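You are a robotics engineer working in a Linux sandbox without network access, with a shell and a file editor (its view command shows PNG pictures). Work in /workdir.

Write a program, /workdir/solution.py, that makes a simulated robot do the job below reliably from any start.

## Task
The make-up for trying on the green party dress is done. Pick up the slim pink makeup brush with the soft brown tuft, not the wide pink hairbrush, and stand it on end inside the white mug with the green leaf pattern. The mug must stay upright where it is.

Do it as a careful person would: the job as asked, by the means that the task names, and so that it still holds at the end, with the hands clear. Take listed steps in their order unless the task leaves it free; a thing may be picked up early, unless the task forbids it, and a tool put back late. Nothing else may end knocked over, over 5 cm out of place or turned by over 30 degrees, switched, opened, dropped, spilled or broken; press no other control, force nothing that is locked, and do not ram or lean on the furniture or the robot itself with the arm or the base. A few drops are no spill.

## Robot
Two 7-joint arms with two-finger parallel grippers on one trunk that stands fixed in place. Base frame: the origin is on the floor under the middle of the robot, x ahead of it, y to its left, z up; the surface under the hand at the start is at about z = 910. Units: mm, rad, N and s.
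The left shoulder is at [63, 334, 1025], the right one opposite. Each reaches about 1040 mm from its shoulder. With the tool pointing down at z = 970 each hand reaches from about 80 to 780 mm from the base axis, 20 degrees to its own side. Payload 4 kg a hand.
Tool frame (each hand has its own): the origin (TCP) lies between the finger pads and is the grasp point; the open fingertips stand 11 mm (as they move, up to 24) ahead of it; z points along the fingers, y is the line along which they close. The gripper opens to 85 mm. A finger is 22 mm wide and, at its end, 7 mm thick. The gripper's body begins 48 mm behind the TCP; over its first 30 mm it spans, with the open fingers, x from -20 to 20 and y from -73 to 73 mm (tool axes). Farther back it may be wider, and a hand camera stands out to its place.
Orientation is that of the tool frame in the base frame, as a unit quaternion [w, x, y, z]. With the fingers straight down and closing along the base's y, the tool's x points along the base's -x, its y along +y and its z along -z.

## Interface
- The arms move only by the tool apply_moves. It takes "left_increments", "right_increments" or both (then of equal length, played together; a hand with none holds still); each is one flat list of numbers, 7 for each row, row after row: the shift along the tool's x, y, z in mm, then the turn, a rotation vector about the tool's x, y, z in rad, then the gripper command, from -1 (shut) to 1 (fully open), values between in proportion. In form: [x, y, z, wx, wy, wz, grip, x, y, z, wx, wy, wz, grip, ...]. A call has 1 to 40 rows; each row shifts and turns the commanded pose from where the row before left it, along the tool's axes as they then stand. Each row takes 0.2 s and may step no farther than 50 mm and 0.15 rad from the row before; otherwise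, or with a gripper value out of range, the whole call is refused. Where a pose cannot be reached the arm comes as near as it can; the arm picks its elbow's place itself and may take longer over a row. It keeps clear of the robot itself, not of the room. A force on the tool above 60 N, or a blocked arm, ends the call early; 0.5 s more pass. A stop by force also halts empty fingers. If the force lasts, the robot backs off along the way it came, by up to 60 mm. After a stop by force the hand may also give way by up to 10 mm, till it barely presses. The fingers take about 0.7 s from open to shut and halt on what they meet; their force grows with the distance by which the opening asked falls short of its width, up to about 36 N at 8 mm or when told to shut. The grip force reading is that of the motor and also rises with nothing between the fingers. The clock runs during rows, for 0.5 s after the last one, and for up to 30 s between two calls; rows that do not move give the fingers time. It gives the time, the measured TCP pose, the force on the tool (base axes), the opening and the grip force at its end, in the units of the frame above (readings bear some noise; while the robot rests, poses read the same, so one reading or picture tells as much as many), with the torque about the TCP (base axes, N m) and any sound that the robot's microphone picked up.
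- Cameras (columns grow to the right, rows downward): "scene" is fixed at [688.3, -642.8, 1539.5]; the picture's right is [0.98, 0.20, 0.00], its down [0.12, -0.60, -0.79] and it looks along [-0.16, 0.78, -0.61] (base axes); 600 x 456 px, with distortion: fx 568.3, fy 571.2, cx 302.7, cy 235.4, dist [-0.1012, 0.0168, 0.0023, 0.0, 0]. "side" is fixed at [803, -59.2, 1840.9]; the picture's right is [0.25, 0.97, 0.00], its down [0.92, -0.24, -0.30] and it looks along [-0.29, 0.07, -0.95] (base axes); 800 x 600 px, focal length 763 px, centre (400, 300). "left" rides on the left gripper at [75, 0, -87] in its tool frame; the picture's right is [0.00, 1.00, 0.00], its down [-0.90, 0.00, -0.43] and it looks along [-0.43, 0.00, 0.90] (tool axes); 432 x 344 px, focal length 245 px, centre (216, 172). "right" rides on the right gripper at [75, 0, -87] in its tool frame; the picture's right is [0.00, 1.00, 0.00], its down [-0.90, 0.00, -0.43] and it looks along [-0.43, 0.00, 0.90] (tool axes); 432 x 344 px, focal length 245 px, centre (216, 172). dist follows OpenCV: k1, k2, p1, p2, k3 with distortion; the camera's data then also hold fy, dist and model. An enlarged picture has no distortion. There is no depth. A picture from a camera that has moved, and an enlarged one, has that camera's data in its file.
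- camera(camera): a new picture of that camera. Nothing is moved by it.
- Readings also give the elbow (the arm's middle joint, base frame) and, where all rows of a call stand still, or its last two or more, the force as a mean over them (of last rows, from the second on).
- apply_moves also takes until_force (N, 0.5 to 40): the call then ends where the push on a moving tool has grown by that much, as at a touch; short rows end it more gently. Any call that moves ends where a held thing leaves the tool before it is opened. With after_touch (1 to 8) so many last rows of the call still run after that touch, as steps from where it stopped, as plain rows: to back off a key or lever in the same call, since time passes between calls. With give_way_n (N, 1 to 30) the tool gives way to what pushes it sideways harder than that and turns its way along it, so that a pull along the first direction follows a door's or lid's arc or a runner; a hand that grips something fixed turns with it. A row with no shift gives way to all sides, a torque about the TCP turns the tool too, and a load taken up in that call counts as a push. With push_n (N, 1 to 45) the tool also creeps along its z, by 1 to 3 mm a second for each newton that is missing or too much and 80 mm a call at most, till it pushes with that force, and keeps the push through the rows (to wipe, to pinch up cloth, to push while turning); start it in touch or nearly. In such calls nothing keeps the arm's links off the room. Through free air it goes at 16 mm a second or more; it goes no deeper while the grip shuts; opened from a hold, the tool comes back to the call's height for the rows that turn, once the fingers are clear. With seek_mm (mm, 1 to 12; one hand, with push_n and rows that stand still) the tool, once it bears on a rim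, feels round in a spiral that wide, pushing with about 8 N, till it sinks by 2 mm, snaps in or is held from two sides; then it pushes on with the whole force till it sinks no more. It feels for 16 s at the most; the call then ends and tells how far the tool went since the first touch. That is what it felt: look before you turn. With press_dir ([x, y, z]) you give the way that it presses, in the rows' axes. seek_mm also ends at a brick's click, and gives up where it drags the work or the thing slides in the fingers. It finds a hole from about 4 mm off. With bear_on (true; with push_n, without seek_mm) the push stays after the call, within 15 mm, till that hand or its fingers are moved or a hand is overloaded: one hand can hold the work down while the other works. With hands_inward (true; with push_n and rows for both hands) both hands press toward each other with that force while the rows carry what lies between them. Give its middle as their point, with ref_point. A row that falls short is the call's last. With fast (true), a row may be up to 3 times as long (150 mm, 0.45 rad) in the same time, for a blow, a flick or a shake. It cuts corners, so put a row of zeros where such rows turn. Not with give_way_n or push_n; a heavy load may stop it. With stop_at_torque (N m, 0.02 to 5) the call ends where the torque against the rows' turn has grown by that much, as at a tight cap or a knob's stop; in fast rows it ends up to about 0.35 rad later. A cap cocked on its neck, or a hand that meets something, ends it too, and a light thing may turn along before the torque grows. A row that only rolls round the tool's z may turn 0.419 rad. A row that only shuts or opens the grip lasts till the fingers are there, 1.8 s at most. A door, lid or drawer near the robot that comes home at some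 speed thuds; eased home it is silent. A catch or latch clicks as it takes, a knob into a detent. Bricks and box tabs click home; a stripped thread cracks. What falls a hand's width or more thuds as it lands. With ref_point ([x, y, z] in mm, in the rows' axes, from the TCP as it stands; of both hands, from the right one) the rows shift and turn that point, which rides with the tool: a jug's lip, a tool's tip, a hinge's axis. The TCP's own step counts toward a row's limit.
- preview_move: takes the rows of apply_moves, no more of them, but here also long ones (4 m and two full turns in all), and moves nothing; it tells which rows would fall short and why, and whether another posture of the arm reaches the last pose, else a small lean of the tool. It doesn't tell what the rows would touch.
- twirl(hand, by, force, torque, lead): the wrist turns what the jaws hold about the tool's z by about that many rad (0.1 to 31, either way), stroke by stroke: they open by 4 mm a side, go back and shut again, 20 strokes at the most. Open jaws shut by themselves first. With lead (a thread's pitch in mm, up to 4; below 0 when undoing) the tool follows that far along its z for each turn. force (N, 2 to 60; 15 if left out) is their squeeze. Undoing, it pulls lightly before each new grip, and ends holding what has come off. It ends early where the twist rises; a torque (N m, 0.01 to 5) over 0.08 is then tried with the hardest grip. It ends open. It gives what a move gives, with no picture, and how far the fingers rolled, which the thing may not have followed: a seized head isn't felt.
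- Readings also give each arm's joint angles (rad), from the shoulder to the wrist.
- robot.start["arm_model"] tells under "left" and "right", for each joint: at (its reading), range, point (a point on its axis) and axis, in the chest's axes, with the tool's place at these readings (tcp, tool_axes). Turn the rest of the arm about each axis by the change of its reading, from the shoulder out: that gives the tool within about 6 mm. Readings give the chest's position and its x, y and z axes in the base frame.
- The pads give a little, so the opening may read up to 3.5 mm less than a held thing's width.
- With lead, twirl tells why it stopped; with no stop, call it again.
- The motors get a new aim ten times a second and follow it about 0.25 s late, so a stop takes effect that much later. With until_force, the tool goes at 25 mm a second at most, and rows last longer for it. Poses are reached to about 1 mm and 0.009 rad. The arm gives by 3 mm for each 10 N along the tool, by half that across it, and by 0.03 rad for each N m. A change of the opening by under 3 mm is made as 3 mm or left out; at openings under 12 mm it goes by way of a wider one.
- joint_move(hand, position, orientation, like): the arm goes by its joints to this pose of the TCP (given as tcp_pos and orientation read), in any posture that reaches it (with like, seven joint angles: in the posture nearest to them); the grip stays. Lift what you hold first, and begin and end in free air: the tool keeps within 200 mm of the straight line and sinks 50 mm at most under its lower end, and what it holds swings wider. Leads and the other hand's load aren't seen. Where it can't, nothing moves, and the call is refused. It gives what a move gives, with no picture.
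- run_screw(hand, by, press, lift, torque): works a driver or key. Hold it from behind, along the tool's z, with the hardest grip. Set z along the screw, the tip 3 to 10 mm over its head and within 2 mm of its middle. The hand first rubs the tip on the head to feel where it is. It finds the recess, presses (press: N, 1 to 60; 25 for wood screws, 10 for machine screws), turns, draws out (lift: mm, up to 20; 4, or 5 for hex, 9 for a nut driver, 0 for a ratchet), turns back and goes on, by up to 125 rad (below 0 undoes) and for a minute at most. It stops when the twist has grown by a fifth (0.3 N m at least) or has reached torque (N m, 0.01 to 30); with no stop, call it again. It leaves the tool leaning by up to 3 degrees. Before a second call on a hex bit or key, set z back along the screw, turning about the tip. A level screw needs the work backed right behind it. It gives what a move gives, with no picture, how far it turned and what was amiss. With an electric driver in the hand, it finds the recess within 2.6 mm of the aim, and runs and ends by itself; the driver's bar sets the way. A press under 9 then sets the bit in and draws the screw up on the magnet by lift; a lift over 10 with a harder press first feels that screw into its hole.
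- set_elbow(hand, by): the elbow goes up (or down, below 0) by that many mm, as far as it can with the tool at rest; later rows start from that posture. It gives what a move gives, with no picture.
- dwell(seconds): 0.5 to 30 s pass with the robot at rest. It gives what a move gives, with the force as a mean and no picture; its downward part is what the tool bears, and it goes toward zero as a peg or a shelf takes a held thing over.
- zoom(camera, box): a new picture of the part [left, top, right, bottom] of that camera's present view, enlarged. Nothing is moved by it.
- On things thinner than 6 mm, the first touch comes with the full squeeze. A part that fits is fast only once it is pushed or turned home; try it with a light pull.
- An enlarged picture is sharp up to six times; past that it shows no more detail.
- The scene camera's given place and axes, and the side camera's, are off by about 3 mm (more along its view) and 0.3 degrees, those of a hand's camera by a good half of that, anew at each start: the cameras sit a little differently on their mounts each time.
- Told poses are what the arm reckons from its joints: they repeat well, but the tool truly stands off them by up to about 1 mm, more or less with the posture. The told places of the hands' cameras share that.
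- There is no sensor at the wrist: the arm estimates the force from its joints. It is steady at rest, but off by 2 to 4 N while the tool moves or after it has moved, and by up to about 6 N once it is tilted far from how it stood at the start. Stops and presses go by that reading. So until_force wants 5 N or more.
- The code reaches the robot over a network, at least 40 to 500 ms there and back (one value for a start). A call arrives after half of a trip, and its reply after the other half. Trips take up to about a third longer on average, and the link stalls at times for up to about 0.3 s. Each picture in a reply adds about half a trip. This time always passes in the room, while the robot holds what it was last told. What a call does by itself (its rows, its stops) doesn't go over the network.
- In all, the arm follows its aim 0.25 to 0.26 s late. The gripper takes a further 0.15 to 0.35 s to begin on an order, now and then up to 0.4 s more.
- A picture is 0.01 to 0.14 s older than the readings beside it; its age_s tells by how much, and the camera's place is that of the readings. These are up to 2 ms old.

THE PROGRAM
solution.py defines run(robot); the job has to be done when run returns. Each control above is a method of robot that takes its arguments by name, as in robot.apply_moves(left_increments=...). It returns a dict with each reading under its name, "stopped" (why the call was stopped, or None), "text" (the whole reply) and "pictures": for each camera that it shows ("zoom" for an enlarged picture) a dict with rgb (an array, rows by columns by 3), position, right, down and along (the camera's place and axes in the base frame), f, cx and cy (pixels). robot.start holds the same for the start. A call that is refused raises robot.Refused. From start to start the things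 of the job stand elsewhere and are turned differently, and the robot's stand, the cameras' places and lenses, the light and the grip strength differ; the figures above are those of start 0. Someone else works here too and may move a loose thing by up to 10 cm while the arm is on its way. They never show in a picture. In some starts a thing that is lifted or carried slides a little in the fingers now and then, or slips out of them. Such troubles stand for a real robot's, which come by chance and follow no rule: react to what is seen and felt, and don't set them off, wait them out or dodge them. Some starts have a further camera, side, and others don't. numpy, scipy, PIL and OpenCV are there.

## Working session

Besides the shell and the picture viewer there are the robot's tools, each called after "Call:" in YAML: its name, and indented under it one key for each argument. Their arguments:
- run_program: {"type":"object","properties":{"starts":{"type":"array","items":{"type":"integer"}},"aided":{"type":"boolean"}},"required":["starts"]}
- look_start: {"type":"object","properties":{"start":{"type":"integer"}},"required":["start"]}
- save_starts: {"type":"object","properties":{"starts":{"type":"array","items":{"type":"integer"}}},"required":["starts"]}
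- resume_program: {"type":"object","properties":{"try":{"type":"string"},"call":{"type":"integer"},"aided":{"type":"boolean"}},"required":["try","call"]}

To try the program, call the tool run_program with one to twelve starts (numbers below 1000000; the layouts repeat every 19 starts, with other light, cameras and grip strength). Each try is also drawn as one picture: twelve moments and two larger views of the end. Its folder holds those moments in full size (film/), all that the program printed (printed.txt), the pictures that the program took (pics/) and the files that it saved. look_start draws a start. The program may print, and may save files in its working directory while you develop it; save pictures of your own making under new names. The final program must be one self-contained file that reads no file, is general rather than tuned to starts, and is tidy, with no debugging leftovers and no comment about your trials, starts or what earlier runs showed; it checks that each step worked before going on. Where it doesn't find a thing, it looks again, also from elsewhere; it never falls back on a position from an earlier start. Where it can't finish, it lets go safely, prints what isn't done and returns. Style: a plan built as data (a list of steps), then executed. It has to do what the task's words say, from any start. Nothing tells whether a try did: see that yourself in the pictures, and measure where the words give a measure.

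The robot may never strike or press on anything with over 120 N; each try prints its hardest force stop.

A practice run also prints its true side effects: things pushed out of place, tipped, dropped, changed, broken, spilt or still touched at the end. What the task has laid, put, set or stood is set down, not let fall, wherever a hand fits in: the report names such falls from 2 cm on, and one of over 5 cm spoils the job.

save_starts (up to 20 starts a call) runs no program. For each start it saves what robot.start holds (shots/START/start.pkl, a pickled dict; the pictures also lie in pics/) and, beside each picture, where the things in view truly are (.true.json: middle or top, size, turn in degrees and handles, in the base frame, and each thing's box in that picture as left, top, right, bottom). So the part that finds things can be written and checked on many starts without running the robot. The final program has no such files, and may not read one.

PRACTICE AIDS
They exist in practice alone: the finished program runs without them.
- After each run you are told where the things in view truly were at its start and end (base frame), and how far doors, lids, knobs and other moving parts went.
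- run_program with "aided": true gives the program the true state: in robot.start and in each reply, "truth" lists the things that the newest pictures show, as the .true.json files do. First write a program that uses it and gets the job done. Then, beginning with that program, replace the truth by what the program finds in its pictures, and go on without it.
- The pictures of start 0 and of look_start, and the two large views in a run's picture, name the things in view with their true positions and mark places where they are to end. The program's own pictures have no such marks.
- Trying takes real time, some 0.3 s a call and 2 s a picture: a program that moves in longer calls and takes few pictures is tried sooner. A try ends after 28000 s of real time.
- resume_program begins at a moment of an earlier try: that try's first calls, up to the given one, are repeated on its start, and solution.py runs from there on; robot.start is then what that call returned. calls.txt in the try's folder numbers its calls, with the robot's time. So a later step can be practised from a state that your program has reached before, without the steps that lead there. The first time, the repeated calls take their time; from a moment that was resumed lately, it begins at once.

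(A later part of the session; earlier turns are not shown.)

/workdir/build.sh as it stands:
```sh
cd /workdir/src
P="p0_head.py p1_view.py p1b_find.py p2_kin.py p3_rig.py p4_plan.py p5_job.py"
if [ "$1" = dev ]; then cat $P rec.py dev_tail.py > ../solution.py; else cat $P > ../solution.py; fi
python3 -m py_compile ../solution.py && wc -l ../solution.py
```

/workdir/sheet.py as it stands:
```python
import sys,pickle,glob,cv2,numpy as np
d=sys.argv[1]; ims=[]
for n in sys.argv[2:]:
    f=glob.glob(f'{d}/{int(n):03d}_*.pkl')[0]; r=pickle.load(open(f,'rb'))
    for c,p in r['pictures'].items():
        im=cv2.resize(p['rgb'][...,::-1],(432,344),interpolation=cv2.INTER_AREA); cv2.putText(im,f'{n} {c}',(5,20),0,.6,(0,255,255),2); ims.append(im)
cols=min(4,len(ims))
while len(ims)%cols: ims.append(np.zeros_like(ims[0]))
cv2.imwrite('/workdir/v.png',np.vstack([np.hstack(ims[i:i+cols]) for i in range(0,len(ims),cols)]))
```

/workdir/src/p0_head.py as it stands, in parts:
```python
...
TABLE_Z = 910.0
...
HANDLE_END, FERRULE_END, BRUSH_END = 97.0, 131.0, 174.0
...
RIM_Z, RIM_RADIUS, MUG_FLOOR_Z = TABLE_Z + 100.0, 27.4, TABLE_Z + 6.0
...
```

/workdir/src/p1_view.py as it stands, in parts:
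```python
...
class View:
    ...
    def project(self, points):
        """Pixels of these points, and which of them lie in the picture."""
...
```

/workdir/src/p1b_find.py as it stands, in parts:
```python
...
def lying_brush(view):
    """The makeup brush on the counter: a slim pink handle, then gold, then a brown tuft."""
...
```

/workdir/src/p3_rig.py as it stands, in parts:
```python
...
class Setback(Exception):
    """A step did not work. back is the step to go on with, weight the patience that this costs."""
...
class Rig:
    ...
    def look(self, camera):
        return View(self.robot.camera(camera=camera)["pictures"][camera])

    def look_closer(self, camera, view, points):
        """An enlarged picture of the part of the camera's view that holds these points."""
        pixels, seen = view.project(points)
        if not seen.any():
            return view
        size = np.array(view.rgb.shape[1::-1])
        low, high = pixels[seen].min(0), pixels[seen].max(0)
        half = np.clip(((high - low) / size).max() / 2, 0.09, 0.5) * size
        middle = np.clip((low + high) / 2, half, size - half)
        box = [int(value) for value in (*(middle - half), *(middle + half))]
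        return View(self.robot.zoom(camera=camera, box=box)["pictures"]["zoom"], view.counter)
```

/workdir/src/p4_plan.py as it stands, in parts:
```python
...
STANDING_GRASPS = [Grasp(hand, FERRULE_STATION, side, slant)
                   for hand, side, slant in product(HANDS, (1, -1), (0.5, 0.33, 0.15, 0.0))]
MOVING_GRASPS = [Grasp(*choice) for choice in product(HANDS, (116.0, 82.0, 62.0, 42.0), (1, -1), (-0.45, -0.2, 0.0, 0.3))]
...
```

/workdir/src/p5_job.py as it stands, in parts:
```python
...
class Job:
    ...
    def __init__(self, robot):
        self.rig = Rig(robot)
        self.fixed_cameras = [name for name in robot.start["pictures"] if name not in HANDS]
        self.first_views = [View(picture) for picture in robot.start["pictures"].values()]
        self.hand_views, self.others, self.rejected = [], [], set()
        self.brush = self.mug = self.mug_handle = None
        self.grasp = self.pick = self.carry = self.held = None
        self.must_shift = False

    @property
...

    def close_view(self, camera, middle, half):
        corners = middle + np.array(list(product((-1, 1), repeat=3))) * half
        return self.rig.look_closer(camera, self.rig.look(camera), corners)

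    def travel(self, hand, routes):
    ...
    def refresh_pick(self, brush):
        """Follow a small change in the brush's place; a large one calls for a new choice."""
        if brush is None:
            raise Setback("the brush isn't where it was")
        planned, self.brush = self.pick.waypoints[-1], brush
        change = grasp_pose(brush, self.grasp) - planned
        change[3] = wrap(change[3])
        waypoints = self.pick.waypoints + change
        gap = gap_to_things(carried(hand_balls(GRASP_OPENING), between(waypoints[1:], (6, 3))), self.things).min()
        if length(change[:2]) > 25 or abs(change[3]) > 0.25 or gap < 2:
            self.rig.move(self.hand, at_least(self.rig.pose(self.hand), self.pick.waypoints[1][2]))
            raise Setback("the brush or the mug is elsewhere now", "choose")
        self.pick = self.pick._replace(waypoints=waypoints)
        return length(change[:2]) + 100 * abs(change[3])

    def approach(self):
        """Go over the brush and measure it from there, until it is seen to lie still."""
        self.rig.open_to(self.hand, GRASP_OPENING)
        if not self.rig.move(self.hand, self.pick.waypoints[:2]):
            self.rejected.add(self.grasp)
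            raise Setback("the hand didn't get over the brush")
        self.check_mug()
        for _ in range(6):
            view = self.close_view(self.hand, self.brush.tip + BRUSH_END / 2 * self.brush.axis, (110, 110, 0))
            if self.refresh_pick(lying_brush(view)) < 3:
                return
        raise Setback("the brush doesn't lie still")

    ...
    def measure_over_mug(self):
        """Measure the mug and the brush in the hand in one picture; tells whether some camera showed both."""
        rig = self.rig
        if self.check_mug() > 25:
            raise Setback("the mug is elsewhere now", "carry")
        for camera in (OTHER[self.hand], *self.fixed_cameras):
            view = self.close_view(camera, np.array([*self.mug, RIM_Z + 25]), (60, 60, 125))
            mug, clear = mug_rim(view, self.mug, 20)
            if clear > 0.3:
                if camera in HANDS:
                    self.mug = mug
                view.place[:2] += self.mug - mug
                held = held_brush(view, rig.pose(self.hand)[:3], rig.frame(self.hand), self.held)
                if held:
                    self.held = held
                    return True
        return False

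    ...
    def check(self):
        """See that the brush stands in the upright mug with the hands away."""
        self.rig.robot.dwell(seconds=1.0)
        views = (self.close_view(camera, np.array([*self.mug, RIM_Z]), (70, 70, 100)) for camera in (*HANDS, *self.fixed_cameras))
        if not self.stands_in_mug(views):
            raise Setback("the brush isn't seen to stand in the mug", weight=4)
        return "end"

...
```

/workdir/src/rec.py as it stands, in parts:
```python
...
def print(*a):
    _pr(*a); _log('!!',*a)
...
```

```bash
cd /workdir && head -22 runs/008_start5/dev.txt | cut -c1-250; ls runs/008_start5 | head -24 | tr '\n' ' '; echo; echo ---0; grep -v "preview" runs/008_start0/dev.txt | cut -c1-270 | head -36; echo ---6; grep -v preview runs/008_start6/dev.txt | cut -c1-250 | sed -n 8,20p
```

```text
== survey
   #1 t=1.1 left n=2 [448.1, 101.2, 1169.5] w=85.1 F=[-0.4, 1.2, -1.3] q=[0.27, 0.38, -0.44, 1.03, 0.16, 1.76, 2.49] stop=None [] [([306.0, -55.0, 926.0], -4.0, 0, [910.0, 941.0])]
   #2 t=3.0 joint left [399.7, 190.6, 1229.5] q=[0.55, -0.08, 0.02, 1.4, 0.18, 1.51, 2.62] stop=None
   #3 t=5.9 joint right [400.3, -189.9, 1229.7] q=[0.58, -0.08, 0.04, 1.4, 0.18, 1.52, 2.62] stop=None
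   -> cpu 0.8 ferrule [332.7 -56.4 922.9] yaw -3.7 err along -2.7 side 0.3 true yaw -4.0 mug [ 432.5 -132.6] err [-1.5 -2.6] handle 170 others [([694.0, 6.0], 15, 3.0), ([694.0, 6.0], 0, 48.0), ([504.0, -320.0], 0, 150.0)]
== choose
   #9 t=15.7 right n=23 [494.0, -324.0, 1114.7] w=85.1 F=[-1.6, 2.6, -1.2] q=[-0.3, 0.28, 0.46, 1.89, -1.15, 1.54, 2.2] stop=None [] [([306.0, -55.0, 926.0], -4.0, 0, [910.0, 941.0])]
   -> cpu 2.5 Grasp(hand='left', station=116.0, side=1, slant=0.0) shift=False costs 1.46 2.05 lift 1010 stage [ 426.31 -132.23 1167.8    -3.21   -1.39]
== approach
   #11 t=17.6 left n=3 [400.4, 190.0, 1229.8] w=44.6 F=[-1.9, 1.5, -0.1] q=[0.55, -0.08, 0.01, 1.4, 0.18, 1.51, 2.62] stop=None [] [([306.0, -55.0, 926.0], -4.0, 0, [910.0, 941.0])]
   #12 t=20.7 left n=9 [331.6, -55.6, 1097.8] w=44.6 F=[-1.8, 2.0, -0.1] q=[0.82, 0.4, -0.22, 1.21, 0.09, 1.55, 2.18] stop=None [] [([306.0, -55.0, 926.0], -4.0, 0, [910.0, 941.0])]
   -> cpu 0.1 ferrule [332.7 -56.4 922.9] yaw -3.7 err along -2.7 side 0.3 true yaw -4.0
!! approach: the brush isn't where it was
== survey
   #16 t=23.7 left n=3 [331.6, -55.9, 1096.7] w=85.1 F=[-1.7, 1.9, 0.0] q=[0.82, 0.4, -0.22, 1.21, 0.09, 1.55, 2.18] stop=None [] [([306.0, -55.0, 926.0], -4.0, 0, [910.0, 941.0])]
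   #19 t=24.9 left n=2 [331.7, -55.4, 1170.6] w=85.1 F=[-1.7, 0.7, 0.4] q=[0.85, 0.4, -0.18, 0.95, 0.07, 1.78, 2.2] stop=None [] [([306.0, -55.0, 926.0], -4.0, 0, [910.0, 941.0])]
   #20 t=27.1 joint left [399.8, 190.5, 1229.9] q=[0.48, -0.08, -0.04, 1.4, 0.17, 1.51, 2.64] stop=None
   #21 t=28.9 right n=2 [494.1, -324.6, 1169.4] w=85.1 F=[0.7, 1.1, -0.9] q=[-0.29, 0.21, 0.46, 1.78, -1.13, 1.6, 2.04] stop=None [] [([306.0, -55.0, 926.0], -4.0, 0, [910.0, 941.0])]
   #22 t=33.6 joint right [399.9, -190.1, 1229.7] q=[0.55, -0.08, 0.02, 1.4, 0.18, 1.51, 2.62] stop=None
   -> cpu 0.6 ferrule [332.7 -56.5 922.9] yaw -3.8 err along -2.7 side 0.3 true yaw -4.0 mug [ 432.6 -131.9] err [-1.4 -1.9] handle None others [([698.0, 10.0], 15, 3.0), ([698.0, 10.0], 0, 48.0), ([504.0, -320.0], 0, 150.0)]
== choose
   #28 t=40.8 right n=23 [494.3, -323.8, 1113.1] w=85.1 F=[-3.3, 3.5, -0.8] q=[-0.29, 0.28, 0.48, 1.89, -1.16, 1.54, 2.21] stop=None [] [([306.0, -55.0, 926.0], -4.0, 0, [910.0, 941.0])]
000_start.pkl 004_camera.pkl 005_camera.pkl 006_camera.pkl 007_camera.pkl 013_camera.pkl 014_camera.pkl 015_zoom.pkl 017_camera.pkl 018_camera.pkl 023_camera.pkl 024_camera.pkl 025_camera.pkl 026_camera.pkl 032_camera.pkl 033_camera.pkl 034_zoom.pkl 036_camera.pkl 037_camera.pkl 042_camera.pkl 043_camera.pkl 044_camera.pkl 045_camera.pkl 051_camera.pkl 
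---0
== survey
   #1 t=1.6 joint left [399.7, 190.9, 1230.6] q=[0.52, -0.08, -0.0, 1.4, 0.18, 1.51, 2.62] stop=None
   #2 t=3.3 joint right [400.1, -190.1, 1229.9] q=[0.55, -0.08, 0.01, 1.4, 0.18, 1.52, 2.62] stop=None
   -> cpu 0.8 ferrule [791.4  92.9 922.9] yaw -24.7 err along -9.0 side -2.7 true yaw -24.0 mug [ 579.4 -147.1] err [-2.6 -0.1] handle 340 others [([790.0, -38.0], 15, 3.0), ([790.0, -38.0], 0, 48.0), ([604.0, -368.0], 0, 150.0)]
== choose
   #8 t=10.2 right n=4 [460.2, -146.9, 1194.4] w=85.0 F=[0.4, 0.8, -1.0] q=[0.58, -0.07, -0.1, 1.64, 0.42, 1.1, 2.36] stop=None [] [([774.0, 104.0, 926.0], -24.0, 0, [910.0, 941.0])]
   -> cpu 3.1 Grasp(hand='left', station=82.0, side=-1, slant=-0.45) shift=True costs 1.29 1.72 lift 1120 stage [ 4.3558e+02  9.0800e+01  9.9938e+02 -1.2300e+00  4.5000e-01]
== approach
   #10 t=12.4 left n=3 [399.9, 190.5, 1230.3] w=44.4 F=[-2.4, 0.4, -0.2] q=[0.53, -0.08, -0.01, 1.4, 0.18, 1.51, 2.62] stop=None [] [([774.0, 104.0, 926.0], -24.0, 0, [910.0, 941.0])]
   #11 t=18.1 left n=25 [689.3, 139.8, 1082.3] w=44.4 F=[-0.6, 1.5, -1.9] q=[0.51, 0.55, 0.46, 1.14, -0.39, 1.09, 0.39] stop=None [] [([774.0, 104.0, 926.0], -24.0, 0, [910.0, 941.0])]
   -> cpu 0.1 ferrule [800.2  92.5 922.9] yaw -24.6 err along -0.9 side 0.5 true yaw -24.0
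== take
   #17 t=21.9 left n=6 [761.0, 109.2, 973.1] w=44.4 F=[-1.5, 0.1, -1.1] q=[0.45, 0.79, 0.4, 1.03, -0.46, 0.94, 0.4] stop=None [] [([774.0, 104.0, 926.0], -24.0, 0, [910.0, 941.0])]
   #20 t=23.5 left n=1 [761.6, 110.5, 972.9] w=44.4 F=[-0.7, 1.0, -2.0] q=[0.44, 0.79, 0.39, 1.03, -0.46, 0.94, 0.41] stop=None [] [([774.0, 104.0, 926.0], -24.0, 0, [910.0, 941.0])]
   #21 t=25.7 left n=7 [761.2, 111.0, 938.7] w=44.4 F=[-0.6, 0.4, 0.6] q=[0.45, 0.82, 0.38, 1.1, -0.48, 0.85, 0.43] stop=None [] [([774.0, 104.0, 926.0], -24.0, 0, [910.0, 941.0])]
   #23 t=28.0 left n=3 [761.1, 110.9, 939.0] w=14.0 F=[-0.6, 0.3, 0.7] q=[0.45, 0.82, 0.38, 1.1, -0.48, 0.85, 0.43] stop=None [] [([775.0, 106.0, 926.0], -25.0, 0, [910.0, 941.0])]
   -> cpu 0.1 ferrule [800.3  92.8 922.9] yaw -24.7 err along -0.9 side -1.5 true yaw -25.0 held [-75.7  -0.  -10.6] 112.1 tip [695.  140.9 915.3]
== lift
   #24 t=29.4 left n=3 [760.7, 111.1, 973.9] w=14.0 F=[0.2, -0.7, -2.7] q=[0.45, 0.79, 0.39, 1.04, -0.45, 0.93, 0.39] stop=None [] [([775.0, 106.0, 961.0], -25.0, 0, [945.0, 976.0])]
   -> cpu 0.0
== lay down
   #26 t=33.9 left n=19 [476.2, 86.1, 1001.9] w=0.0 F=[-1.4, -1.3, -1.1] q=[1.5, 0.43, 1.02, 1.77, -0.01, 0.85, -0.91] stop=stopped in row 17 (left hand): the held thing left the tool; the commanded pose is now the measured one [] [([520.0, 90.0, 926.0], 13.0, 0, [910.0
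   -> cpu 0.2
!! lay down: the brush left the fingers
== survey
   #27 t=35.9 left n=3 [476.0, 86.2, 1001.9] w=44.8 F=[-1.2, -0.3, -0.6] q=[1.5, 0.43, 1.01, 1.76, -0.01, 0.85, -0.9] stop=None [] [([520.0, 90.0, 926.0], 13.0, 0, [910.0, 941.0])]
   #28 t=37.1 left n=2 [476.0, 86.1, 1061.8] w=44.8 F=[-1.6, -0.6, -1.7] q=[1.53, 0.36, 1.04, 1.64, 0.05, 1.02, -0.91] stop=None [] [([520.0, 90.0, 926.0], 13.0, 0, [910.0, 941.0])]
   #29 t=39.1 left n=3 [476.3, 86.3, 1061.8] w=85.0 F=[-1.7, -0.5, -1.5] q=[1.53, 0.36, 1.04, 1.64, 0.05, 1.02, -0.91] stop=None [] [([520.0, 90.0, 926.0], 13.0, 0, [910.0, 941.0])]
   #32 t=41.1 left n=3 [475.9, 85.7, 1170.7] w=85.0 F=[-1.3, -1.4, -2.4] q=[1.52, 0.3, 1.07, 1.33, 0.07, 1.34, -0.85] stop=None [] [([520.0, 90.0, 926.0], 13.0, 0, [910.0, 941.0])]
   #33 t=52.0 joint left [400.0, 190.2, 1229.8] q=[0.56, -0.08, 0.02, 1.4, 0.18, 1.51, 2.62] stop=None
   #34 t=54.1 joint right [400.0, -190.0, 1230.4] q=[0.54, -0.08, 0.0, 1.4, 0.18, 1.51, 2.62] stop=None
   -> cpu 0.6 ferrule [545.5  97.3 922.9] yaw 13.7 err along -2.9 side 1.0 true yaw 13.0 mug [ 579.6 -147.7] err [-2.4 -0.7] handle 340 others [([790.0, -42.0], 15, 3.0), ([790.0, -42.0], 0, 48.0), ([604.0, -368.0], 0, 150.0)]
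== choose
   #40 t=65.8 right n=28 [460.7, -408.9, 1179.9] w=85.0 F=[2.2, 0.9, -2.9] q=[-0.19, -0.22, 0.56, 2.12, -1.1, 0.95, 1.69] stop=None [] [([520.0, 90.0, 926.0], 13.0, 0, [910.0, 941.0])]
   -> cpu 3.1 Grasp(hand='left', station=116.0, side=1, slant=0.0) shift=False costs 0.29 1.56 lift 1060 stage [ 573.48 -146.98 1167.8     3.03   -1.39]
== approach
---6
   -> cpu 3.4 Grasp(hand='left', station=116.0, side=1, slant=0.5) shift=False costs 0.98 2.56 lift 1010 stage [ 3.84980e+02 -8.88000e+00  1.17706e+03  7.99000e+00 -8.90000e-01]
== approach
   #11 t=13.4 left n=3 [399.9, 190.2, 1230.0] w=44.4 F=[-0.4, -1.3, -0.5] q=[0.49, -0.08, -0.04, 1.4, 0.17, 1.51, 2.63] stop=None [] [([592.0, 97.0, 926.0], 159.0, 0, [910.0, 941.0])]
   #12 t=19.0 left n=25 [560.0, 105.0, 1099.3] w=44.4 F=[1.4, -1.1, 0.4] q=[0.64, 0.47, 0.39, 1.1, -0.19, 1.45, 0.09] stop=None [] [([592.0, 97.0, 926.0], 159.0, 0, [910.0, 941.0])]
   -> cpu 0.1 ferrule [565.1 107.8 922.9] yaw 158.4 err along -0.5 side -0.1 true yaw 159.0
== take
   #18 t=21.6 left n=6 [557.1, 111.1, 972.8] w=44.4 F=[2.5, -1.0, -0.7] q=[0.68, 0.34, 0.33, 1.85, -0.22, 0.48, 0.15] stop=None [] [([532.0, 122.0, 926.0], 159.0, 0, [910.0, 941.0])]
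   -> cpu 0.1 ferrule [565.1 107.8 922.9] yaw 158.4 err along -94.6 side 2.3 true yaw 159.0
!! take: the brush isn't where it was
== survey
   #22 t=23.3 left n=3 [557.0, 111.3, 972.6] w=44.4 F=[2.5, -1.0, -0.6] q=[0.68, 0.34, 0.33, 1.85, -0.22, 0.48, 0.15] stop=None [] [([505.0, 133.0, 926.0], 159.0, 0, [910.0, 941.0])]
   #23 t=24.3 left n=2 [556.4, 110.8, 1033.0] w=44.4 F=[-0.1, -1.7, -0.8] q=[0.71, 0.26, 0.37, 1.74, -0.15, 0.66, 0.09] stop=None [] [([505.0, 133.0, 926.0], 159.0, 0, [910.0, 941.0])]
   #24 t=26.1 left n=3 [556.5, 110.7, 1033.0] w=85.1 F=[0.1, -1.7, -0.5] q=[0.71, 0.26, 0.37, 1.74, -0.15, 0.66, 0.09] stop=None [] [([505.0, 133.0, 926.0], 159.0, 0, [910.0, 941.0])]
```

```bash
cd /workdir && python3 sheet.py runs/008_start5 13 14 15
```

```text
(no output)
```

View /workdir/v.png

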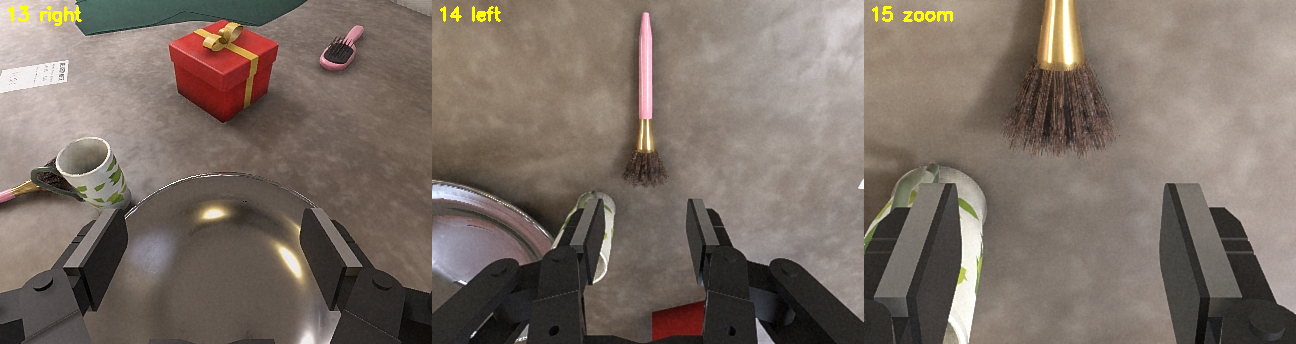

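```bash
cd /workdir && python3 - <<'E'
def sub(f,a,b,n=1):
    s=open(f).read(); assert s.count(a)>=1,(f,a); open(f,'w').write(s.replace(a,b))
f='src/p3_rig.py'
sub(f,"""        pixels, seen = view.project(points)
        if not seen.any():
            return view
        size = np.array(view.rgb.shape[1::-1])
        low, high = pixels[seen].min(0), pixels[seen].max(0)
        half = np.clip(((high - low) / size).max() / 2, 0.09, 0.5) * size
""","""        size = np.array(view.rgb.shape[1::-1])
        pixels = np.clip(view.project(points)[0], 0, size)
        low, high = pixels.min(0), pixels.max(0)
        share = ((high - low) / size).max()
        if share > 0.85 or (high - low).min() < 2:
            return view
        half = max(share, 0.18) / 2 * size
""")
f='src/p5_job.py'
sub(f,'''    def close_view(self, camera, middle, half):
        corners = middle + np.array(list(product((-1, 1), repeat=3))) * half
        return self.rig.look_closer(camera, self.rig.look(camera), corners)
''','''    def close_view(self, camera, low, high):
        """An enlarged picture of the mug and the space above it, between these heights."""
        corners = np.array([[*(self.mug + aside), z] for aside in product((-60, 60), repeat=2) for z in (low, high)])
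        return self.rig.look_closer(camera, self.rig.look(camera), corners)
''')
sub(f,"""            view = self.close_view(self.hand, self.brush.tip + BRUSH_END / 2 * self.brush.axis, (110, 110, 0))
            if self.refresh_pick(lying_brush(view)) < 3:
""","""            if self.refresh_pick(lying_brush(self.rig.look(self.hand))) < 3:
""")
sub(f,"self.close_view(camera, np.array([*self.mug, RIM_Z + 25]), (60, 60, 125))","self.close_view(camera, TABLE_Z, RIM_Z + 150)")
sub(f,"self.close_view(camera, np.array([*self.mug, RIM_Z]), (70, 70, 100))","self.close_view(camera, TABLE_Z, RIM_Z + 100)")
sub(f,"""        if brush is None:
            raise Setback("the brush isn't where it was")
""","""        if brush is None:
            self.unseen += 1
            if self.unseen > 1:
                self.rejected.update(grasp for grasp in STANDING_GRASPS + MOVING_GRASPS
                                     if (grasp.hand, grasp.side, grasp.slant) == (self.hand, self.grasp.side, self.grasp.slant))
            raise Setback("the brush doesn't show under the hand")
""")
sub(f,"        self.must_shift = False\n","        self.must_shift, self.unseen = False, 0\n")
E
sh build.sh dev
cat > summ.py <<'E'
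import sys,glob,re
for d in sorted(glob.glob(f'/workdir/runs/{int(sys.argv[1]):03d}_*'),key=lambda p:int(p.split('start')[1])):
    print('#####',d.split('/')[-1]); step=''
    for l in open(d+'/dev.txt'):
        l=l.rstrip()
        if l.startswith('=='): step=l[3:]
        elif l.startswith('!!'): print('  ',l)
        elif l.startswith('   -> ') and len(l)>20 and step in sys.argv[2:]: print('  ',step,re.sub(r'\s+',' ',l[13:])[:200])
        elif 'out of reach' in l or 'refused' in l or ('stop=stopped' in l and step!='lower'): print('    ',step,re.sub(r'q=\[.*?\] ','',l)[:220])
E
python3 summ.py 8 aim lower | grep -v "isn't where"
```

```text
1232 ../solution.py
##### 008_start0
     lay down    #26 t=33.9 left n=19 [476.2, 86.1, 1001.9] w=0.0 F=[-1.4, -1.3, -1.1] stop=stopped in row 17 (left hand): the held thing left the tool; the commanded pose is now the measured one [] [([520.0, 90.0, 926.0], 13.0, 0, [9
   !! lay down: the brush left the fingers
   aim  mug [ 579.6 -150.5] err [-2.4 -3.5] held [113.9 -0. 22. ] -86.6 tip [ 574.5 -148.9 1031.8]
   lower  held [113.9 -0. 22. ] -86.6 tip [ 574.2 -150.8 914.5]
   !! Done: the makeup brush stands in the leaf mug.
##### 008_start3
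   aim  mug [541. -3.7] err [1. 0.3] held [107.4 -0. 64.9] -66.3 tip [ 536.8 -2.2 1033.6]
   lower  held [107.4 -0. 64.9] -66.3 tip [537.9 -2.6 916.2]
   !! Done: the makeup brush stands in the leaf mug.
##### 008_start5
##### 008_start6
   aim  mug [385.5 -14.5] err [ 0.5 -0.5] held [98. -0. 82.] -57.6 tip [ 384.7 -9.7 1032.9]
   lower  held [98. -0. 82.] -57.6 tip [384.1 -9.2 916. ]
   !! Done: the makeup brush stands in the leaf mug.
##### 008_start11
     survey    #1 t=1.2 left n=2 [542.1, 24.3, 1164.9] w=85.1 F=[-0.7, -0.2, -0.4] stop=None ['left hand out of reach, approached as far as the arm can: row 2 (row 2: joint 6 at its end (1 is at the shoulder); short by 5.0 mm and 0.
   aim  mug [ 314.1 -352.7] err [-4.9 0.3] held [99.8 -0. 82.4] -56.7 tip [ 312.3 -349.2 1031.8]
   lower  held [99.8 -0. 82.4] -56.7 tip [ 312.5 -348.4 913.5]
   !! Done: the makeup brush stands in the leaf mug.
##### 008_start12
   aim  mug [ 473.3 -153.6] err [4.3 6.4] held [118.3 -0. 46.2] -77.7 tip [ 469.1 -151.4 1033.6]
   lower  held [118.3 -0. 46.2] -77.7 tip [ 469.6 -151.3 910. ]
   !! Done: the makeup brush stands in the leaf mug.
```

Call:
run_program:
  starts: [5,2,7,8,9,10]
  aided: true

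```text
start 5: the program ran to its end; ended at 131 s after 99 calls; force stops 0; side effects: none; picture: runs/009_start5/film.png
truly, at the start (base frame, mm): makeup brush middle [306.0, -55.0, 926.0], turned -4.0 degrees; leaf mug top [434.0, -130.0, 916.0], turned 169.0 degrees; delivery note middle [370.0, 270.0, 911.0], its own corners [[311.0, 328.0, 910.0], [292.0, 240.0, 910.0], [429.0, 211.0, 910.0], [448.0, 299.0, 910.0]], 100% lying open; leaf-pattern mug middle [416.0, -127.0, 960.0], turned 169.0 degrees; gift box lid middle [700.0, 10.0, 1007.0], turned -165.0 degrees; gift box middle [700.0, 10.0, 958.0], turned -165.0 degrees; cutlery chest top drawer middle [391.0, 52.0, 770.0], slid to 0.0 (shut 0.0, open 400.0); wide steel dish middle [510.0, -320.0, 930.0], turned 180.0 degrees
truly, at the end (base frame, mm): makeup brush middle [441.0, -135.0, 1000.0], turned -37.0 degrees; leaf mug top [434.0, -130.0, 916.0], turned 169.0 degrees; leaf-pattern mug middle [416.0, -127.0, 960.0], turned 169.0 degrees; wide steel dish middle [510.0, -320.0, 930.0], turned 180.0 degrees; cutlery chest top drawer middle [391.0, 52.0, 770.0], slid to 0.0 (shut 0.0, open 400.0); gift box lid middle [700.0, 10.0, 1007.0], turned -165.0 degrees; gift box middle [700.0, 10.0, 958.0], turned -165.0 degrees; delivery note middle [370.0, 270.0, 911.0], its own corners [[311.0, 328.0, 910.0], [292.0, 240.0, 910.0], [429.0, 211.0, 910.0], [448.0, 299.0, 910.0]], 100% lying open
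truly, parts that move: cutlery chest top drawer slides from 0 (shut) to 400 (open) mm: 0 at the start, 0 to 0 on the way, 0 at the end; cutlery chest middle drawer slides from 0 (shut) to 400 (open) mm: 0 at the start, 0 to 0 on the way, 0 at the end
take: the brush doesn't show under the hand
Done: the makeup brush stands in the leaf mug.

start 2: the program ran to its end; ended at 82 s after 75 calls; force stops 0; side effects: none; picture: runs/009_start2/film.png
truly, at the start (base frame, mm): makeup brush middle [522.0, 120.0, 926.0], turned -160.0 degrees; leaf mug top [515.0, -98.0, 916.0], turned -3.0 degrees; leaf-pattern mug middle [533.0, -99.0, 960.0], turned -3.0 degrees; wide steel dish middle [610.0, -320.0, 930.0], turned 180.0 degrees; delivery note middle [470.0, 270.0, 911.0], its own corners [[411.0, 328.0, 910.0], [392.0, 240.0, 910.0], [529.0, 211.0, 910.0], [548.0, 299.0, 910.0]], 100% lying open; cutlery chest top drawer middle [491.0, 52.0, 770.0], slid to 0.0 (shut 0.0, open 400.0)
truly, at the end (base frame, mm): makeup brush middle [521.0, -104.0, 1000.0], turned -58.0 degrees; leaf mug top [515.0, -98.0, 916.0], turned -2.0 degrees; leaf-pattern mug middle [533.0, -99.0, 960.0], turned -2.0 degrees; wide steel dish middle [610.0, -320.0, 930.0], turned 180.0 degrees; gift box lid middle [800.0, 10.0, 1007.0], turned -165.0 degrees; delivery note middle [470.0, 270.0, 911.0], its own corners [[411.0, 328.0, 910.0], [392.0, 240.0, 910.0], [529.0, 211.0, 910.0], [548.0, 299.0, 910.0]], 100% lying open; gift box middle [800.0, 10.0, 958.0], turned -165.0 degrees
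truly, parts that move: cutlery chest top drawer slides from 0 (shut) to 400 (open) mm: 0 at the start, 0 to 0 on the way, 0 at the end
take: the brush doesn't show under the hand
Done: the makeup brush stands in the leaf mug.

start 7: the program ran to its end; ended at 142 s after 100 calls; force stops 0; side effects: none; picture: runs/009_start7/film.png
truly, at the start (base frame, mm): makeup brush middle [359.0, 36.0, 926.0], turned 82.0 degrees; leaf mug top [363.0, -218.0, 916.0], turned -165.0 degrees; leaf-pattern mug middle [346.0, -223.0, 960.0], turned -165.0 degrees; delivery note middle [420.0, 270.0, 911.0], its own corners [[361.0, 329.0, 910.0], [342.0, 241.0, 910.0], [479.0, 211.0, 910.0], [498.0, 299.0, 910.0]], 100% lying open; wide steel dish middle [560.0, -320.0, 930.0], turned 180.0 degrees; gift box lid middle [750.0, 10.0, 1007.0], turned -165.0 degrees; cutlery chest top drawer middle [441.0, 53.0, 770.0], slid to 0.0 (shut 0.0, open 400.0); gift box middle [750.0, 10.0, 958.0], turned -165.0 degrees
truly, at the end (base frame, mm): makeup brush middle [366.0, -226.0, 1000.0], turned -52.0 degrees; leaf mug top [363.0, -218.0, 916.0], turned -165.0 degrees; leaf-pattern mug middle [345.0, -222.0, 960.0], turned -165.0 degrees; wide steel dish middle [560.0, -320.0, 930.0], turned 180.0 degrees; cutlery chest top drawer middle [441.0, 53.0, 770.0], slid to 0.0 (shut 0.0, open 400.0)
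truly, parts that move: cutlery chest top drawer slides from 0 (shut) to 400 (open) mm: 0 at the start, 0 to 0 on the way, 0 at the end; cutlery chest middle drawer slides from 0 (shut) to 400 (open) mm: 0 at the start, 0 to 0 on the way, 0 at the end
take: the brush doesn't show under the hand
carry: the brush left the fingers
Done: the makeup brush stands in the leaf mug.

start 8: the program ran to its end; ended at 59 s after 43 calls; force stops 0; side effects: none; picture: runs/009_start8/film.png
truly, at the start (base frame, mm): makeup brush middle [603.0, 11.0, 926.0], turned -158.0 degrees; leaf mug top [393.0, -48.0, 916.0], turned 121.0 degrees; delivery note middle [470.0, 220.0, 911.0], its own corners [[411.0, 278.0, 910.0], [392.0, 190.0, 910.0], [529.0, 161.0, 910.0], [548.0, 249.0, 910.0]], 100% lying open; leaf-pattern mug middle [384.0, -33.0, 960.0], turned 121.0 degrees; wide steel dish middle [610.0, -370.0, 930.0], turned 180.0 degrees; cutlery chest top drawer middle [491.0, 2.0, 770.0], slid to 0.0 (shut 0.0, open 400.0)
truly, at the end (base frame, mm): makeup brush middle [395.0, -56.0, 1000.0], turned -97.0 degrees; leaf mug top [393.0, -48.0, 916.0], turned 121.0 degrees; leaf-pattern mug middle [384.0, -33.0, 960.0], turned 121.0 degrees; delivery note middle [470.0, 220.0, 911.0], its own corners [[411.0, 278.0, 910.0], [392.0, 190.0, 910.0], [529.0, 161.0, 910.0], [548.0, 249.0, 910.0]], 100% lying open; cutlery chest top drawer middle [491.0, 2.0, 770.0], slid to 0.0 (shut 0.0, open 400.0); gift box lid middle [800.0, -40.0, 1007.0], turned -165.0 degrees; gift box middle [800.0, -40.0, 958.0], turned -165.0 degrees
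truly, parts that move: cutlery chest top drawer slides from 0 (shut) to 400 (open) mm: 0 at the start, 0 to 0 on the way, 0 at the end; cutlery chest middle drawer slides from 0 (shut) to 400 (open) mm: 0 at the start, 0 to 0 on the way, 0 at the end
Done: the makeup brush stands in the leaf mug.

start 9: the program ran to its end; ended at 58 s after 54 calls; force stops 0; side effects: none; picture: runs/009_start9/film.png
truly, at the start (base frame, mm): makeup brush middle [334.0, 219.0, 926.0], turned -5.0 degrees; leaf mug top [428.0, -46.0, 916.0], turned 58.0 degrees; leaf-pattern mug middle [438.0, -31.0, 960.0], turned 58.0 degrees; delivery note middle [370.0, 320.0, 911.0], its own corners [[311.0, 378.0, 910.0], [292.0, 290.0, 910.0], [429.0, 261.0, 910.0], [448.0, 349.0, 910.0]], 100% lying open; wide steel dish middle [510.0, -270.0, 930.0], turned 180.0 degrees; gift box lid middle [700.0, 60.0, 1007.0], turned -165.0 degrees; gift box middle [700.0, 60.0, 958.0], turned -165.0 degrees; cutlery chest top drawer middle [391.0, 102.0, 770.0], slid to 0.0 (shut 0.0, open 400.0)
truly, at the end (base frame, mm): makeup brush middle [427.0, -54.0, 1000.0], turned -111.0 degrees; leaf mug top [428.0, -46.0, 916.0], turned 58.0 degrees; leaf-pattern mug middle [438.0, -31.0, 960.0], turned 58.0 degrees; wide steel dish middle [510.0, -270.0, 930.0], turned 180.0 degrees; gift box lid middle [700.0, 60.0, 1007.0], turned -165.0 degrees; gift box middle [700.0, 60.0, 958.0], turned -165.0 degrees; cutlery chest top drawer middle [391.0, 102.0, 770.0], slid to 0.0 (shut 0.0, open 400.0); delivery note middle [370.0, 320.0, 911.0], its own corners [[311.0, 378.0, 910.0], [292.0, 290.0, 910.0], [429.0, 261.0, 910.0], [448.0, 349.0, 910.0]], 100% lying open
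truly, parts that move: cutlery chest top drawer slides from 0 (shut) to 400 (open) mm: 0 at the start, 0 to 0 on the way, 0 at the end
Done: the makeup brush stands in the leaf mug.

start 10: the program ran to its end; ended at 311 s after 268 calls; force stops 0; side effects: none; picture: runs/009_start10/film.png
truly, at the start (base frame, mm): makeup brush middle [437.0, 178.0, 926.0], turned 3.0 degrees; leaf mug top [459.0, -100.0, 916.0], turned 157.0 degrees; leaf-pattern mug middle [442.0, -93.0, 960.0], turned 157.0 degrees; delivery note middle [420.0, 270.0, 911.0], its own corners [[361.0, 329.0, 910.0], [342.0, 241.0, 910.0], [479.0, 211.0, 910.0], [498.0, 299.0, 910.0]], 100% lying open; wide steel dish middle [560.0, -320.0, 930.0], turned 180.0 degrees
truly, at the end (base frame, mm): makeup brush middle [455.0, -108.0, 1000.0], turned -96.0 degrees; leaf mug top [459.0, -100.0, 916.0], turned 157.0 degrees; leaf-pattern mug middle [442.0, -93.0, 960.0], turned 157.0 degrees; gift box lid middle [750.0, 10.0, 1007.0], turned -165.0 degrees; gift box middle [750.0, 10.0, 958.0], turned -165.0 degrees; delivery note middle [420.0, 270.0, 911.0], its own corners [[361.0, 329.0, 910.0], [342.0, 241.0, 910.0], [479.0, 211.0, 910.0], [498.0, 299.0, 910.0]], 100% lying open; wide steel dish middle [560.0, -320.0, 930.0], turned 180.0 degrees
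carry: the brush left the fingers
carry: the brush left the fingers
aim: the brush has slid too far in the fingers
aim: the brush has slid too far in the fingers
aim: the brush has slid too far in the fingers
aim: the brush has slid too far in the fingers
Done: the makeup brush stands in the leaf mug.
```

```bash
cd /workdir && python3 summ.py 9 choose take aim | sed 's/Grasp(hand=//; s/station=//; s/stage.*//' | cut -c1-210; grep -A4 "== carry" runs/009_start10/dev.txt | grep "t=" | sed 's/q=\[[^]]*\]//' | cut -c1-260
```

```text
##### 009_start2
   choose  'left', 116.0, side=-1, slant=0.5) shift=False costs 0.31 1.83 lift 1010 
   take  ferrule [496.1 112.2 922.9] yaw -160.7 err along -2.4 side -1.2 true yaw -160.0
   !! take: the brush doesn't show under the hand
   choose  'left', 116.0, side=-1, slant=0.5) shift=False costs 0.28 1.86 lift 1010 
   take  ferrule [498. 106.6 922.9] yaw -159.4 err along -1.5 side 0.7 true yaw -159.0 held [-97.8 -0. 80.8] 57.4 tip [606.4 147.3 914.5]
   aim  mug [514.2 -97.1] err [-0.8 0.9] held [-98.7 -0. 78.8] 58.3 tip [ 512.5 -92.9 1032.1]
   !! Done: the makeup brush stands in the leaf mug.
##### 009_start5
   choose  'left', 116.0, side=1, slant=0.0) shift=False costs 1.47 2.09 lift 1010 
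   take  ferrule [335.8 -57.6 922.9] yaw -3.9 err along -86.8 side -21.7 true yaw -2.0
   !! take: the brush doesn't show under the hand
   choose  'left', 42.0, side=1, slant=-0.45) shift=True costs 0.33 0.90 lift 1060 
   take  ferrule [423.4 -38.1 922.9] yaw -1.7 err along -0.0 side 0.8 true yaw -1.0 held [38.9 0. 7.3] -112.2 tip [307.8 -35.4 915.4]
   choose  'left', 116.0, side=1, slant=0.5) shift=False costs 0.48 1.85 lift 1010 
   take  ferrule [500.9 149.6 922.9] yaw 44.6 err along 0.6 side 0.8 true yaw 45.0 held [97.7 -0. 81. ] -57.5 tip [418.3 68.5 915.3]
   aim  mug [ 431.3 -131.8] err [-2.7 -1.8] held [100.7 -0. 83.3] -57.3 tip [ 427.5 -129.4 1032.7]
   !! Done: the makeup brush stands in the leaf mug.
##### 009_start7
   choose  'left', 116.0, side=1, slant=0.5) shift=False costs 0.48 1.81 lift 1010 
   take  ferrule [362.2 63.2 922.9] yaw 81.5 err along 7.0 side 80.5 true yaw 51.0
   !! take: the brush doesn't show under the hand
   choose  'left', 116.0, side=1, slant=0.5) shift=False costs 0.48 1.81 lift 1010 
   take  ferrule [432.9 -1. 922.9] yaw 50.0 err along -3.1 side 1.4 true yaw 51.0 held [98.9 -0. 81. ] -57.6 tip [359.2 -90.5 916. ]
     carry    #51 t=71.7 left n=25 [439.1, 6.4, 978.6] w=0.0 F=[2.2, -0.6, -0.5] stop=stopped in row 1 (left hand): the held thing left the tool; the commanded pose is now the measured one [] [([412.0, -26.0, 9
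   !! carry: the brush left the fingers
   choose  'left', 116.0, side=1, slant=0.5) shift=False costs 0.48 2.13 lift 1060 
   take  ferrule [429. -4.3 922.9] yaw 50.3 err along -1.2 side 0.1 true yaw 51.0 held [98.7 0. 80.8] -57.5 tip [355.4 -93.4 915.1]
   aim  mug [ 360.6 -218.1] err [-2.4 -0.1] held [99.2 -0. 81.4] -57.2 tip [ 358.7 -213.6 1034.9]
   !! Done: the makeup brush stands in the leaf mug.
##### 009_start8
   choose  'left', 116.0, side=-1, slant=0.33) shift=False costs 0.79 2.02 lift 1010 
   take  ferrule [ 5.777e+02 -5.000e-01 9.229e+02] yaw -158.4 err along -1.6 side 1.3 true yaw -158.0 held [-107.2 -0. 61. ] 67.4 tip [685.3 42.1 915.5]
   aim  mug [395.8 -49.2] err [ 2.8 -1.2] held [-102.2 -0. 61.7] 67.7 tip [ 396.3 -44.2 1032.6]
   !! Done: the makeup brush stands in the leaf mug.
##### 009_start9
   choose  'left', 116.0, side=-1, slant=0.33) shift=False costs 0.82 1.57 lift 1010 
   take  ferrule [360.6 217.7 922.9] yaw -4.8 err along -2.7 side -0.1 true yaw -5.0 held [-106.8 -0. 62.3] 67.0 tip [245.3 226.8 914.8]
   aim  mug [428.8 -46.3] err [ 0.8 -0.3] held [-108. -0. 60.6] 67.8 tip [ 430.5 -41.5 1031.6]
   !! Done: the makeup brush stands in the leaf mug.
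##### 009_start10
   choose  'left', 116.0, side=-1, slant=0.15) shift=False costs 0.90 1.62 lift 1060 
   take  ferrule [467.1 179.3 922.9] yaw 2.3 err along 0.7 side 1.0 true yaw 3.0 held [-112.7 -0. 41.1] 77.3 tip [351.3 174.6 914.8]
     carry    #25 t=26.9 left n=27 [468.5, 179.6, 978.5] w=0.0 F=[-0.9, 2.0, -0.9] stop=stopped in row 1 (left hand): the held thing left the tool; the commanded pose is now the measured one [] [([432.0, 177.0,
   !! carry: the brush left the fingers
   choose  'left', 116.0, side=-1, slant=0.15) shift=False costs 0.87 1.62 lift 1060 
   take  ferrule [461.9 179.1 922.9] yaw 2.6 err along 0.6 side 0.7 true yaw 3.0 held [-113.4 -0. 40.2] 77.5 tip [346.2 173.7 915. ]
     carry    #55 t=68.5 left n=27 [464.0, 180.0, 1055.1] w=0.0 F=[-1.4, 1.5, -1.2] stop=stopped in row 4 (left hand): the held thing left the tool; the commanded pose is now the measured one [] [([418.0, 176.0
   !! carry: the brush left the fingers
   choose  'left', 116.0, side=-1, slant=0.15) shift=False costs 0.86 1.61 lift 1060 
   take  ferrule [447.4 179.1 922.9] yaw 2.7 err along 1.1 side 1.6 true yaw 4.0 held [-113.1 -0. 39.7] 77.5 tip [331.9 173. 915.2]
   aim  mug [ 454.2 -100.8] err [-4.8 -0.8] held [-94.4 -0. 40.1] 79.2 tip [ 453.4 -100.1 1068.6]
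   !! aim: the brush has slid too far in the fingers
   choose  'left', 116.0, side=-1, slant=0.5) shift=False costs 0.28 1.10 lift 1010 
   take  ferrule [551.7 261.4 922.9] yaw -97.5 err along -1.7 side 1.4 true yaw -96.0 held [-97.3 0. 80.9] 57.3 tip [567.6 376. 915. ]
   aim  mug [453.4 -99.6] err [-5.6 0.4] held [-80.3 -0. 73.2] 61.9 tip [ 453.1 -100.1 1068.3]
   !! aim: the brush has slid too far in the fingers
   choose  'left', 116.0, side=-1, slant=0.5) shift=False costs 0.26 1.53 lift 1010 
   take  ferrule [463.4 112.8 922.9] yaw -143.8 err along -1.2 side 1.9 true yaw -142.0 held [-97.1 0. 82.1] 57.2 tip [556.3 180.5 914.1]
   aim  mug [ 453.7 -100.2] err [-5.3 -0.2] held [-80.1 -0. 74. ] 58.7 tip [ 454.8 -100.4 1067.8]
   !! aim: the brush has slid too far in the fingers
   choose  'left', 116.0, side=-1, slant=0.5) shift=False costs 0.33 1.08 lift 1010 
   take  ferrule [554.5 267.9 922.9] yaw -102.3 err along -1.9 side 1.4 true yaw -102.0 held [-97.6 -0. 80.6] 57.6 tip [578.8 381. 914.9]
   aim  mug [ 453.2 -100.7] err [-5.8 -0.7] held [-75.6 -0. 71.9] 57.8 tip [ 452.7 -102.2 1072.7]
   !! aim: the brush has slid too far in the fingers
   choose  'left', 116.0, side=-1, slant=0.33) shift=False costs 0.26 1.33 lift 1060 
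   take  ferrule [451.9 108.6 922.9] yaw -101.5 err along -1.7 side 1.4 true yaw -100.0 held [-107.7 0. 62.3] 67.1 tip [475. 222. 915.1]
   aim  mug [ 453.6 -100.5] err [-5.4 -0.5] held [-111.7 -0. 61.4] 67.7 tip [ 454.5 -96.4 1032.6]
   !! Done: the makeup brush stands in the leaf mug.
   #25 t=26.9 left n=27 [468.5, 179.6, 978.5] w=0.0 F=[-0.9, 2.0, -0.9]  stop=stopped in row 1 (left hand): the held thing left the tool; the commanded pose is now the measured one [] [([432.0, 177.0, 926.0], 3.0, 0, [910.0, 941.0])]
   #55 t=68.5 left n=27 [464.0, 180.0, 1055.1] w=0.0 F=[-1.4, 1.5, -1.2]  stop=stopped in row 4 (left hand): the held thing left the tool; the commanded pose is now the measured one [] [([418.0, 176.0, 925.0], 4.0, 18, [905.0, 945.0])]
   #86 t=114.5 left n=27 [454.5, -92.3, 1170.8] w=20.4 F=[-0.7, 2.0, -4.6]  stop=None [] [([452.0, -100.0, 1140.0], -90.0, 80, [1052.0, 1228.0])]
   #126 t=158.2 left n=18 [454.2, -94.1, 1176.7] w=20.4 F=[-1.2, 2.4, -2.8]  stop=None [] [([451.0, -101.0, 1141.0], -89.0, 80, [1052.0, 1229.0])]
   #166 t=202.3 left n=18 [456.5, -94.3, 1176.7] w=21.6 F=[-0.6, 2.5, -3.0]  stop=None [] [([452.0, -101.0, 1137.0], -92.0, 80, [1049.0, 1225.0])]
   #206 t=247.0 left n=19 [454.6, -93.9, 1176.7] w=19.2 F=[-0.6, 3.0, -1.4]  stop=None [] [([451.0, -102.0, 1146.0], -93.0, 80, [1058.0, 1234.0])]
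   #246 t=293.0 left n=18 [454.7, -92.6, 1174.3] w=21.1 F=[-0.3, 2.9, -3.0]  stop=None [] [([452.0, -99.0, 1138.0], -96.0, 80, [1050.0, 1226.0])]
   #252 t=294.7 left n=3 [455.9, -86.3, 1142.1] w=21.1 F=[-1.2, 1.6, -2.9]  stop=None [] [([453.0, -94.0, 1106.0], -92.0, 82, [1018.0, 1194.0])]
```

```bash
cd /workdir && ls runs/009_start10 | awk -F_ '$1>=86 && $1<=92 || $1>=126 && $1<=131 || $1>=246 && $1<=256' | tr '\n' ' '; python3 sheet.py runs/009_start10 88 89 129 209 249 250 251 255
```

```text
087_camera.pkl 088_camera.pkl 089_zoom.pkl 090_camera.pkl 091_zoom.pkl 127_camera.pkl 128_camera.pkl 129_zoom.pkl 130_camera.pkl 131_zoom.pkl 247_camera.pkl 248_camera.pkl 249_zoom.pkl 250_camera.pkl 251_zoom.pkl 253_camera.pkl 254_camera.pkl 255_zoom.pkl 
```

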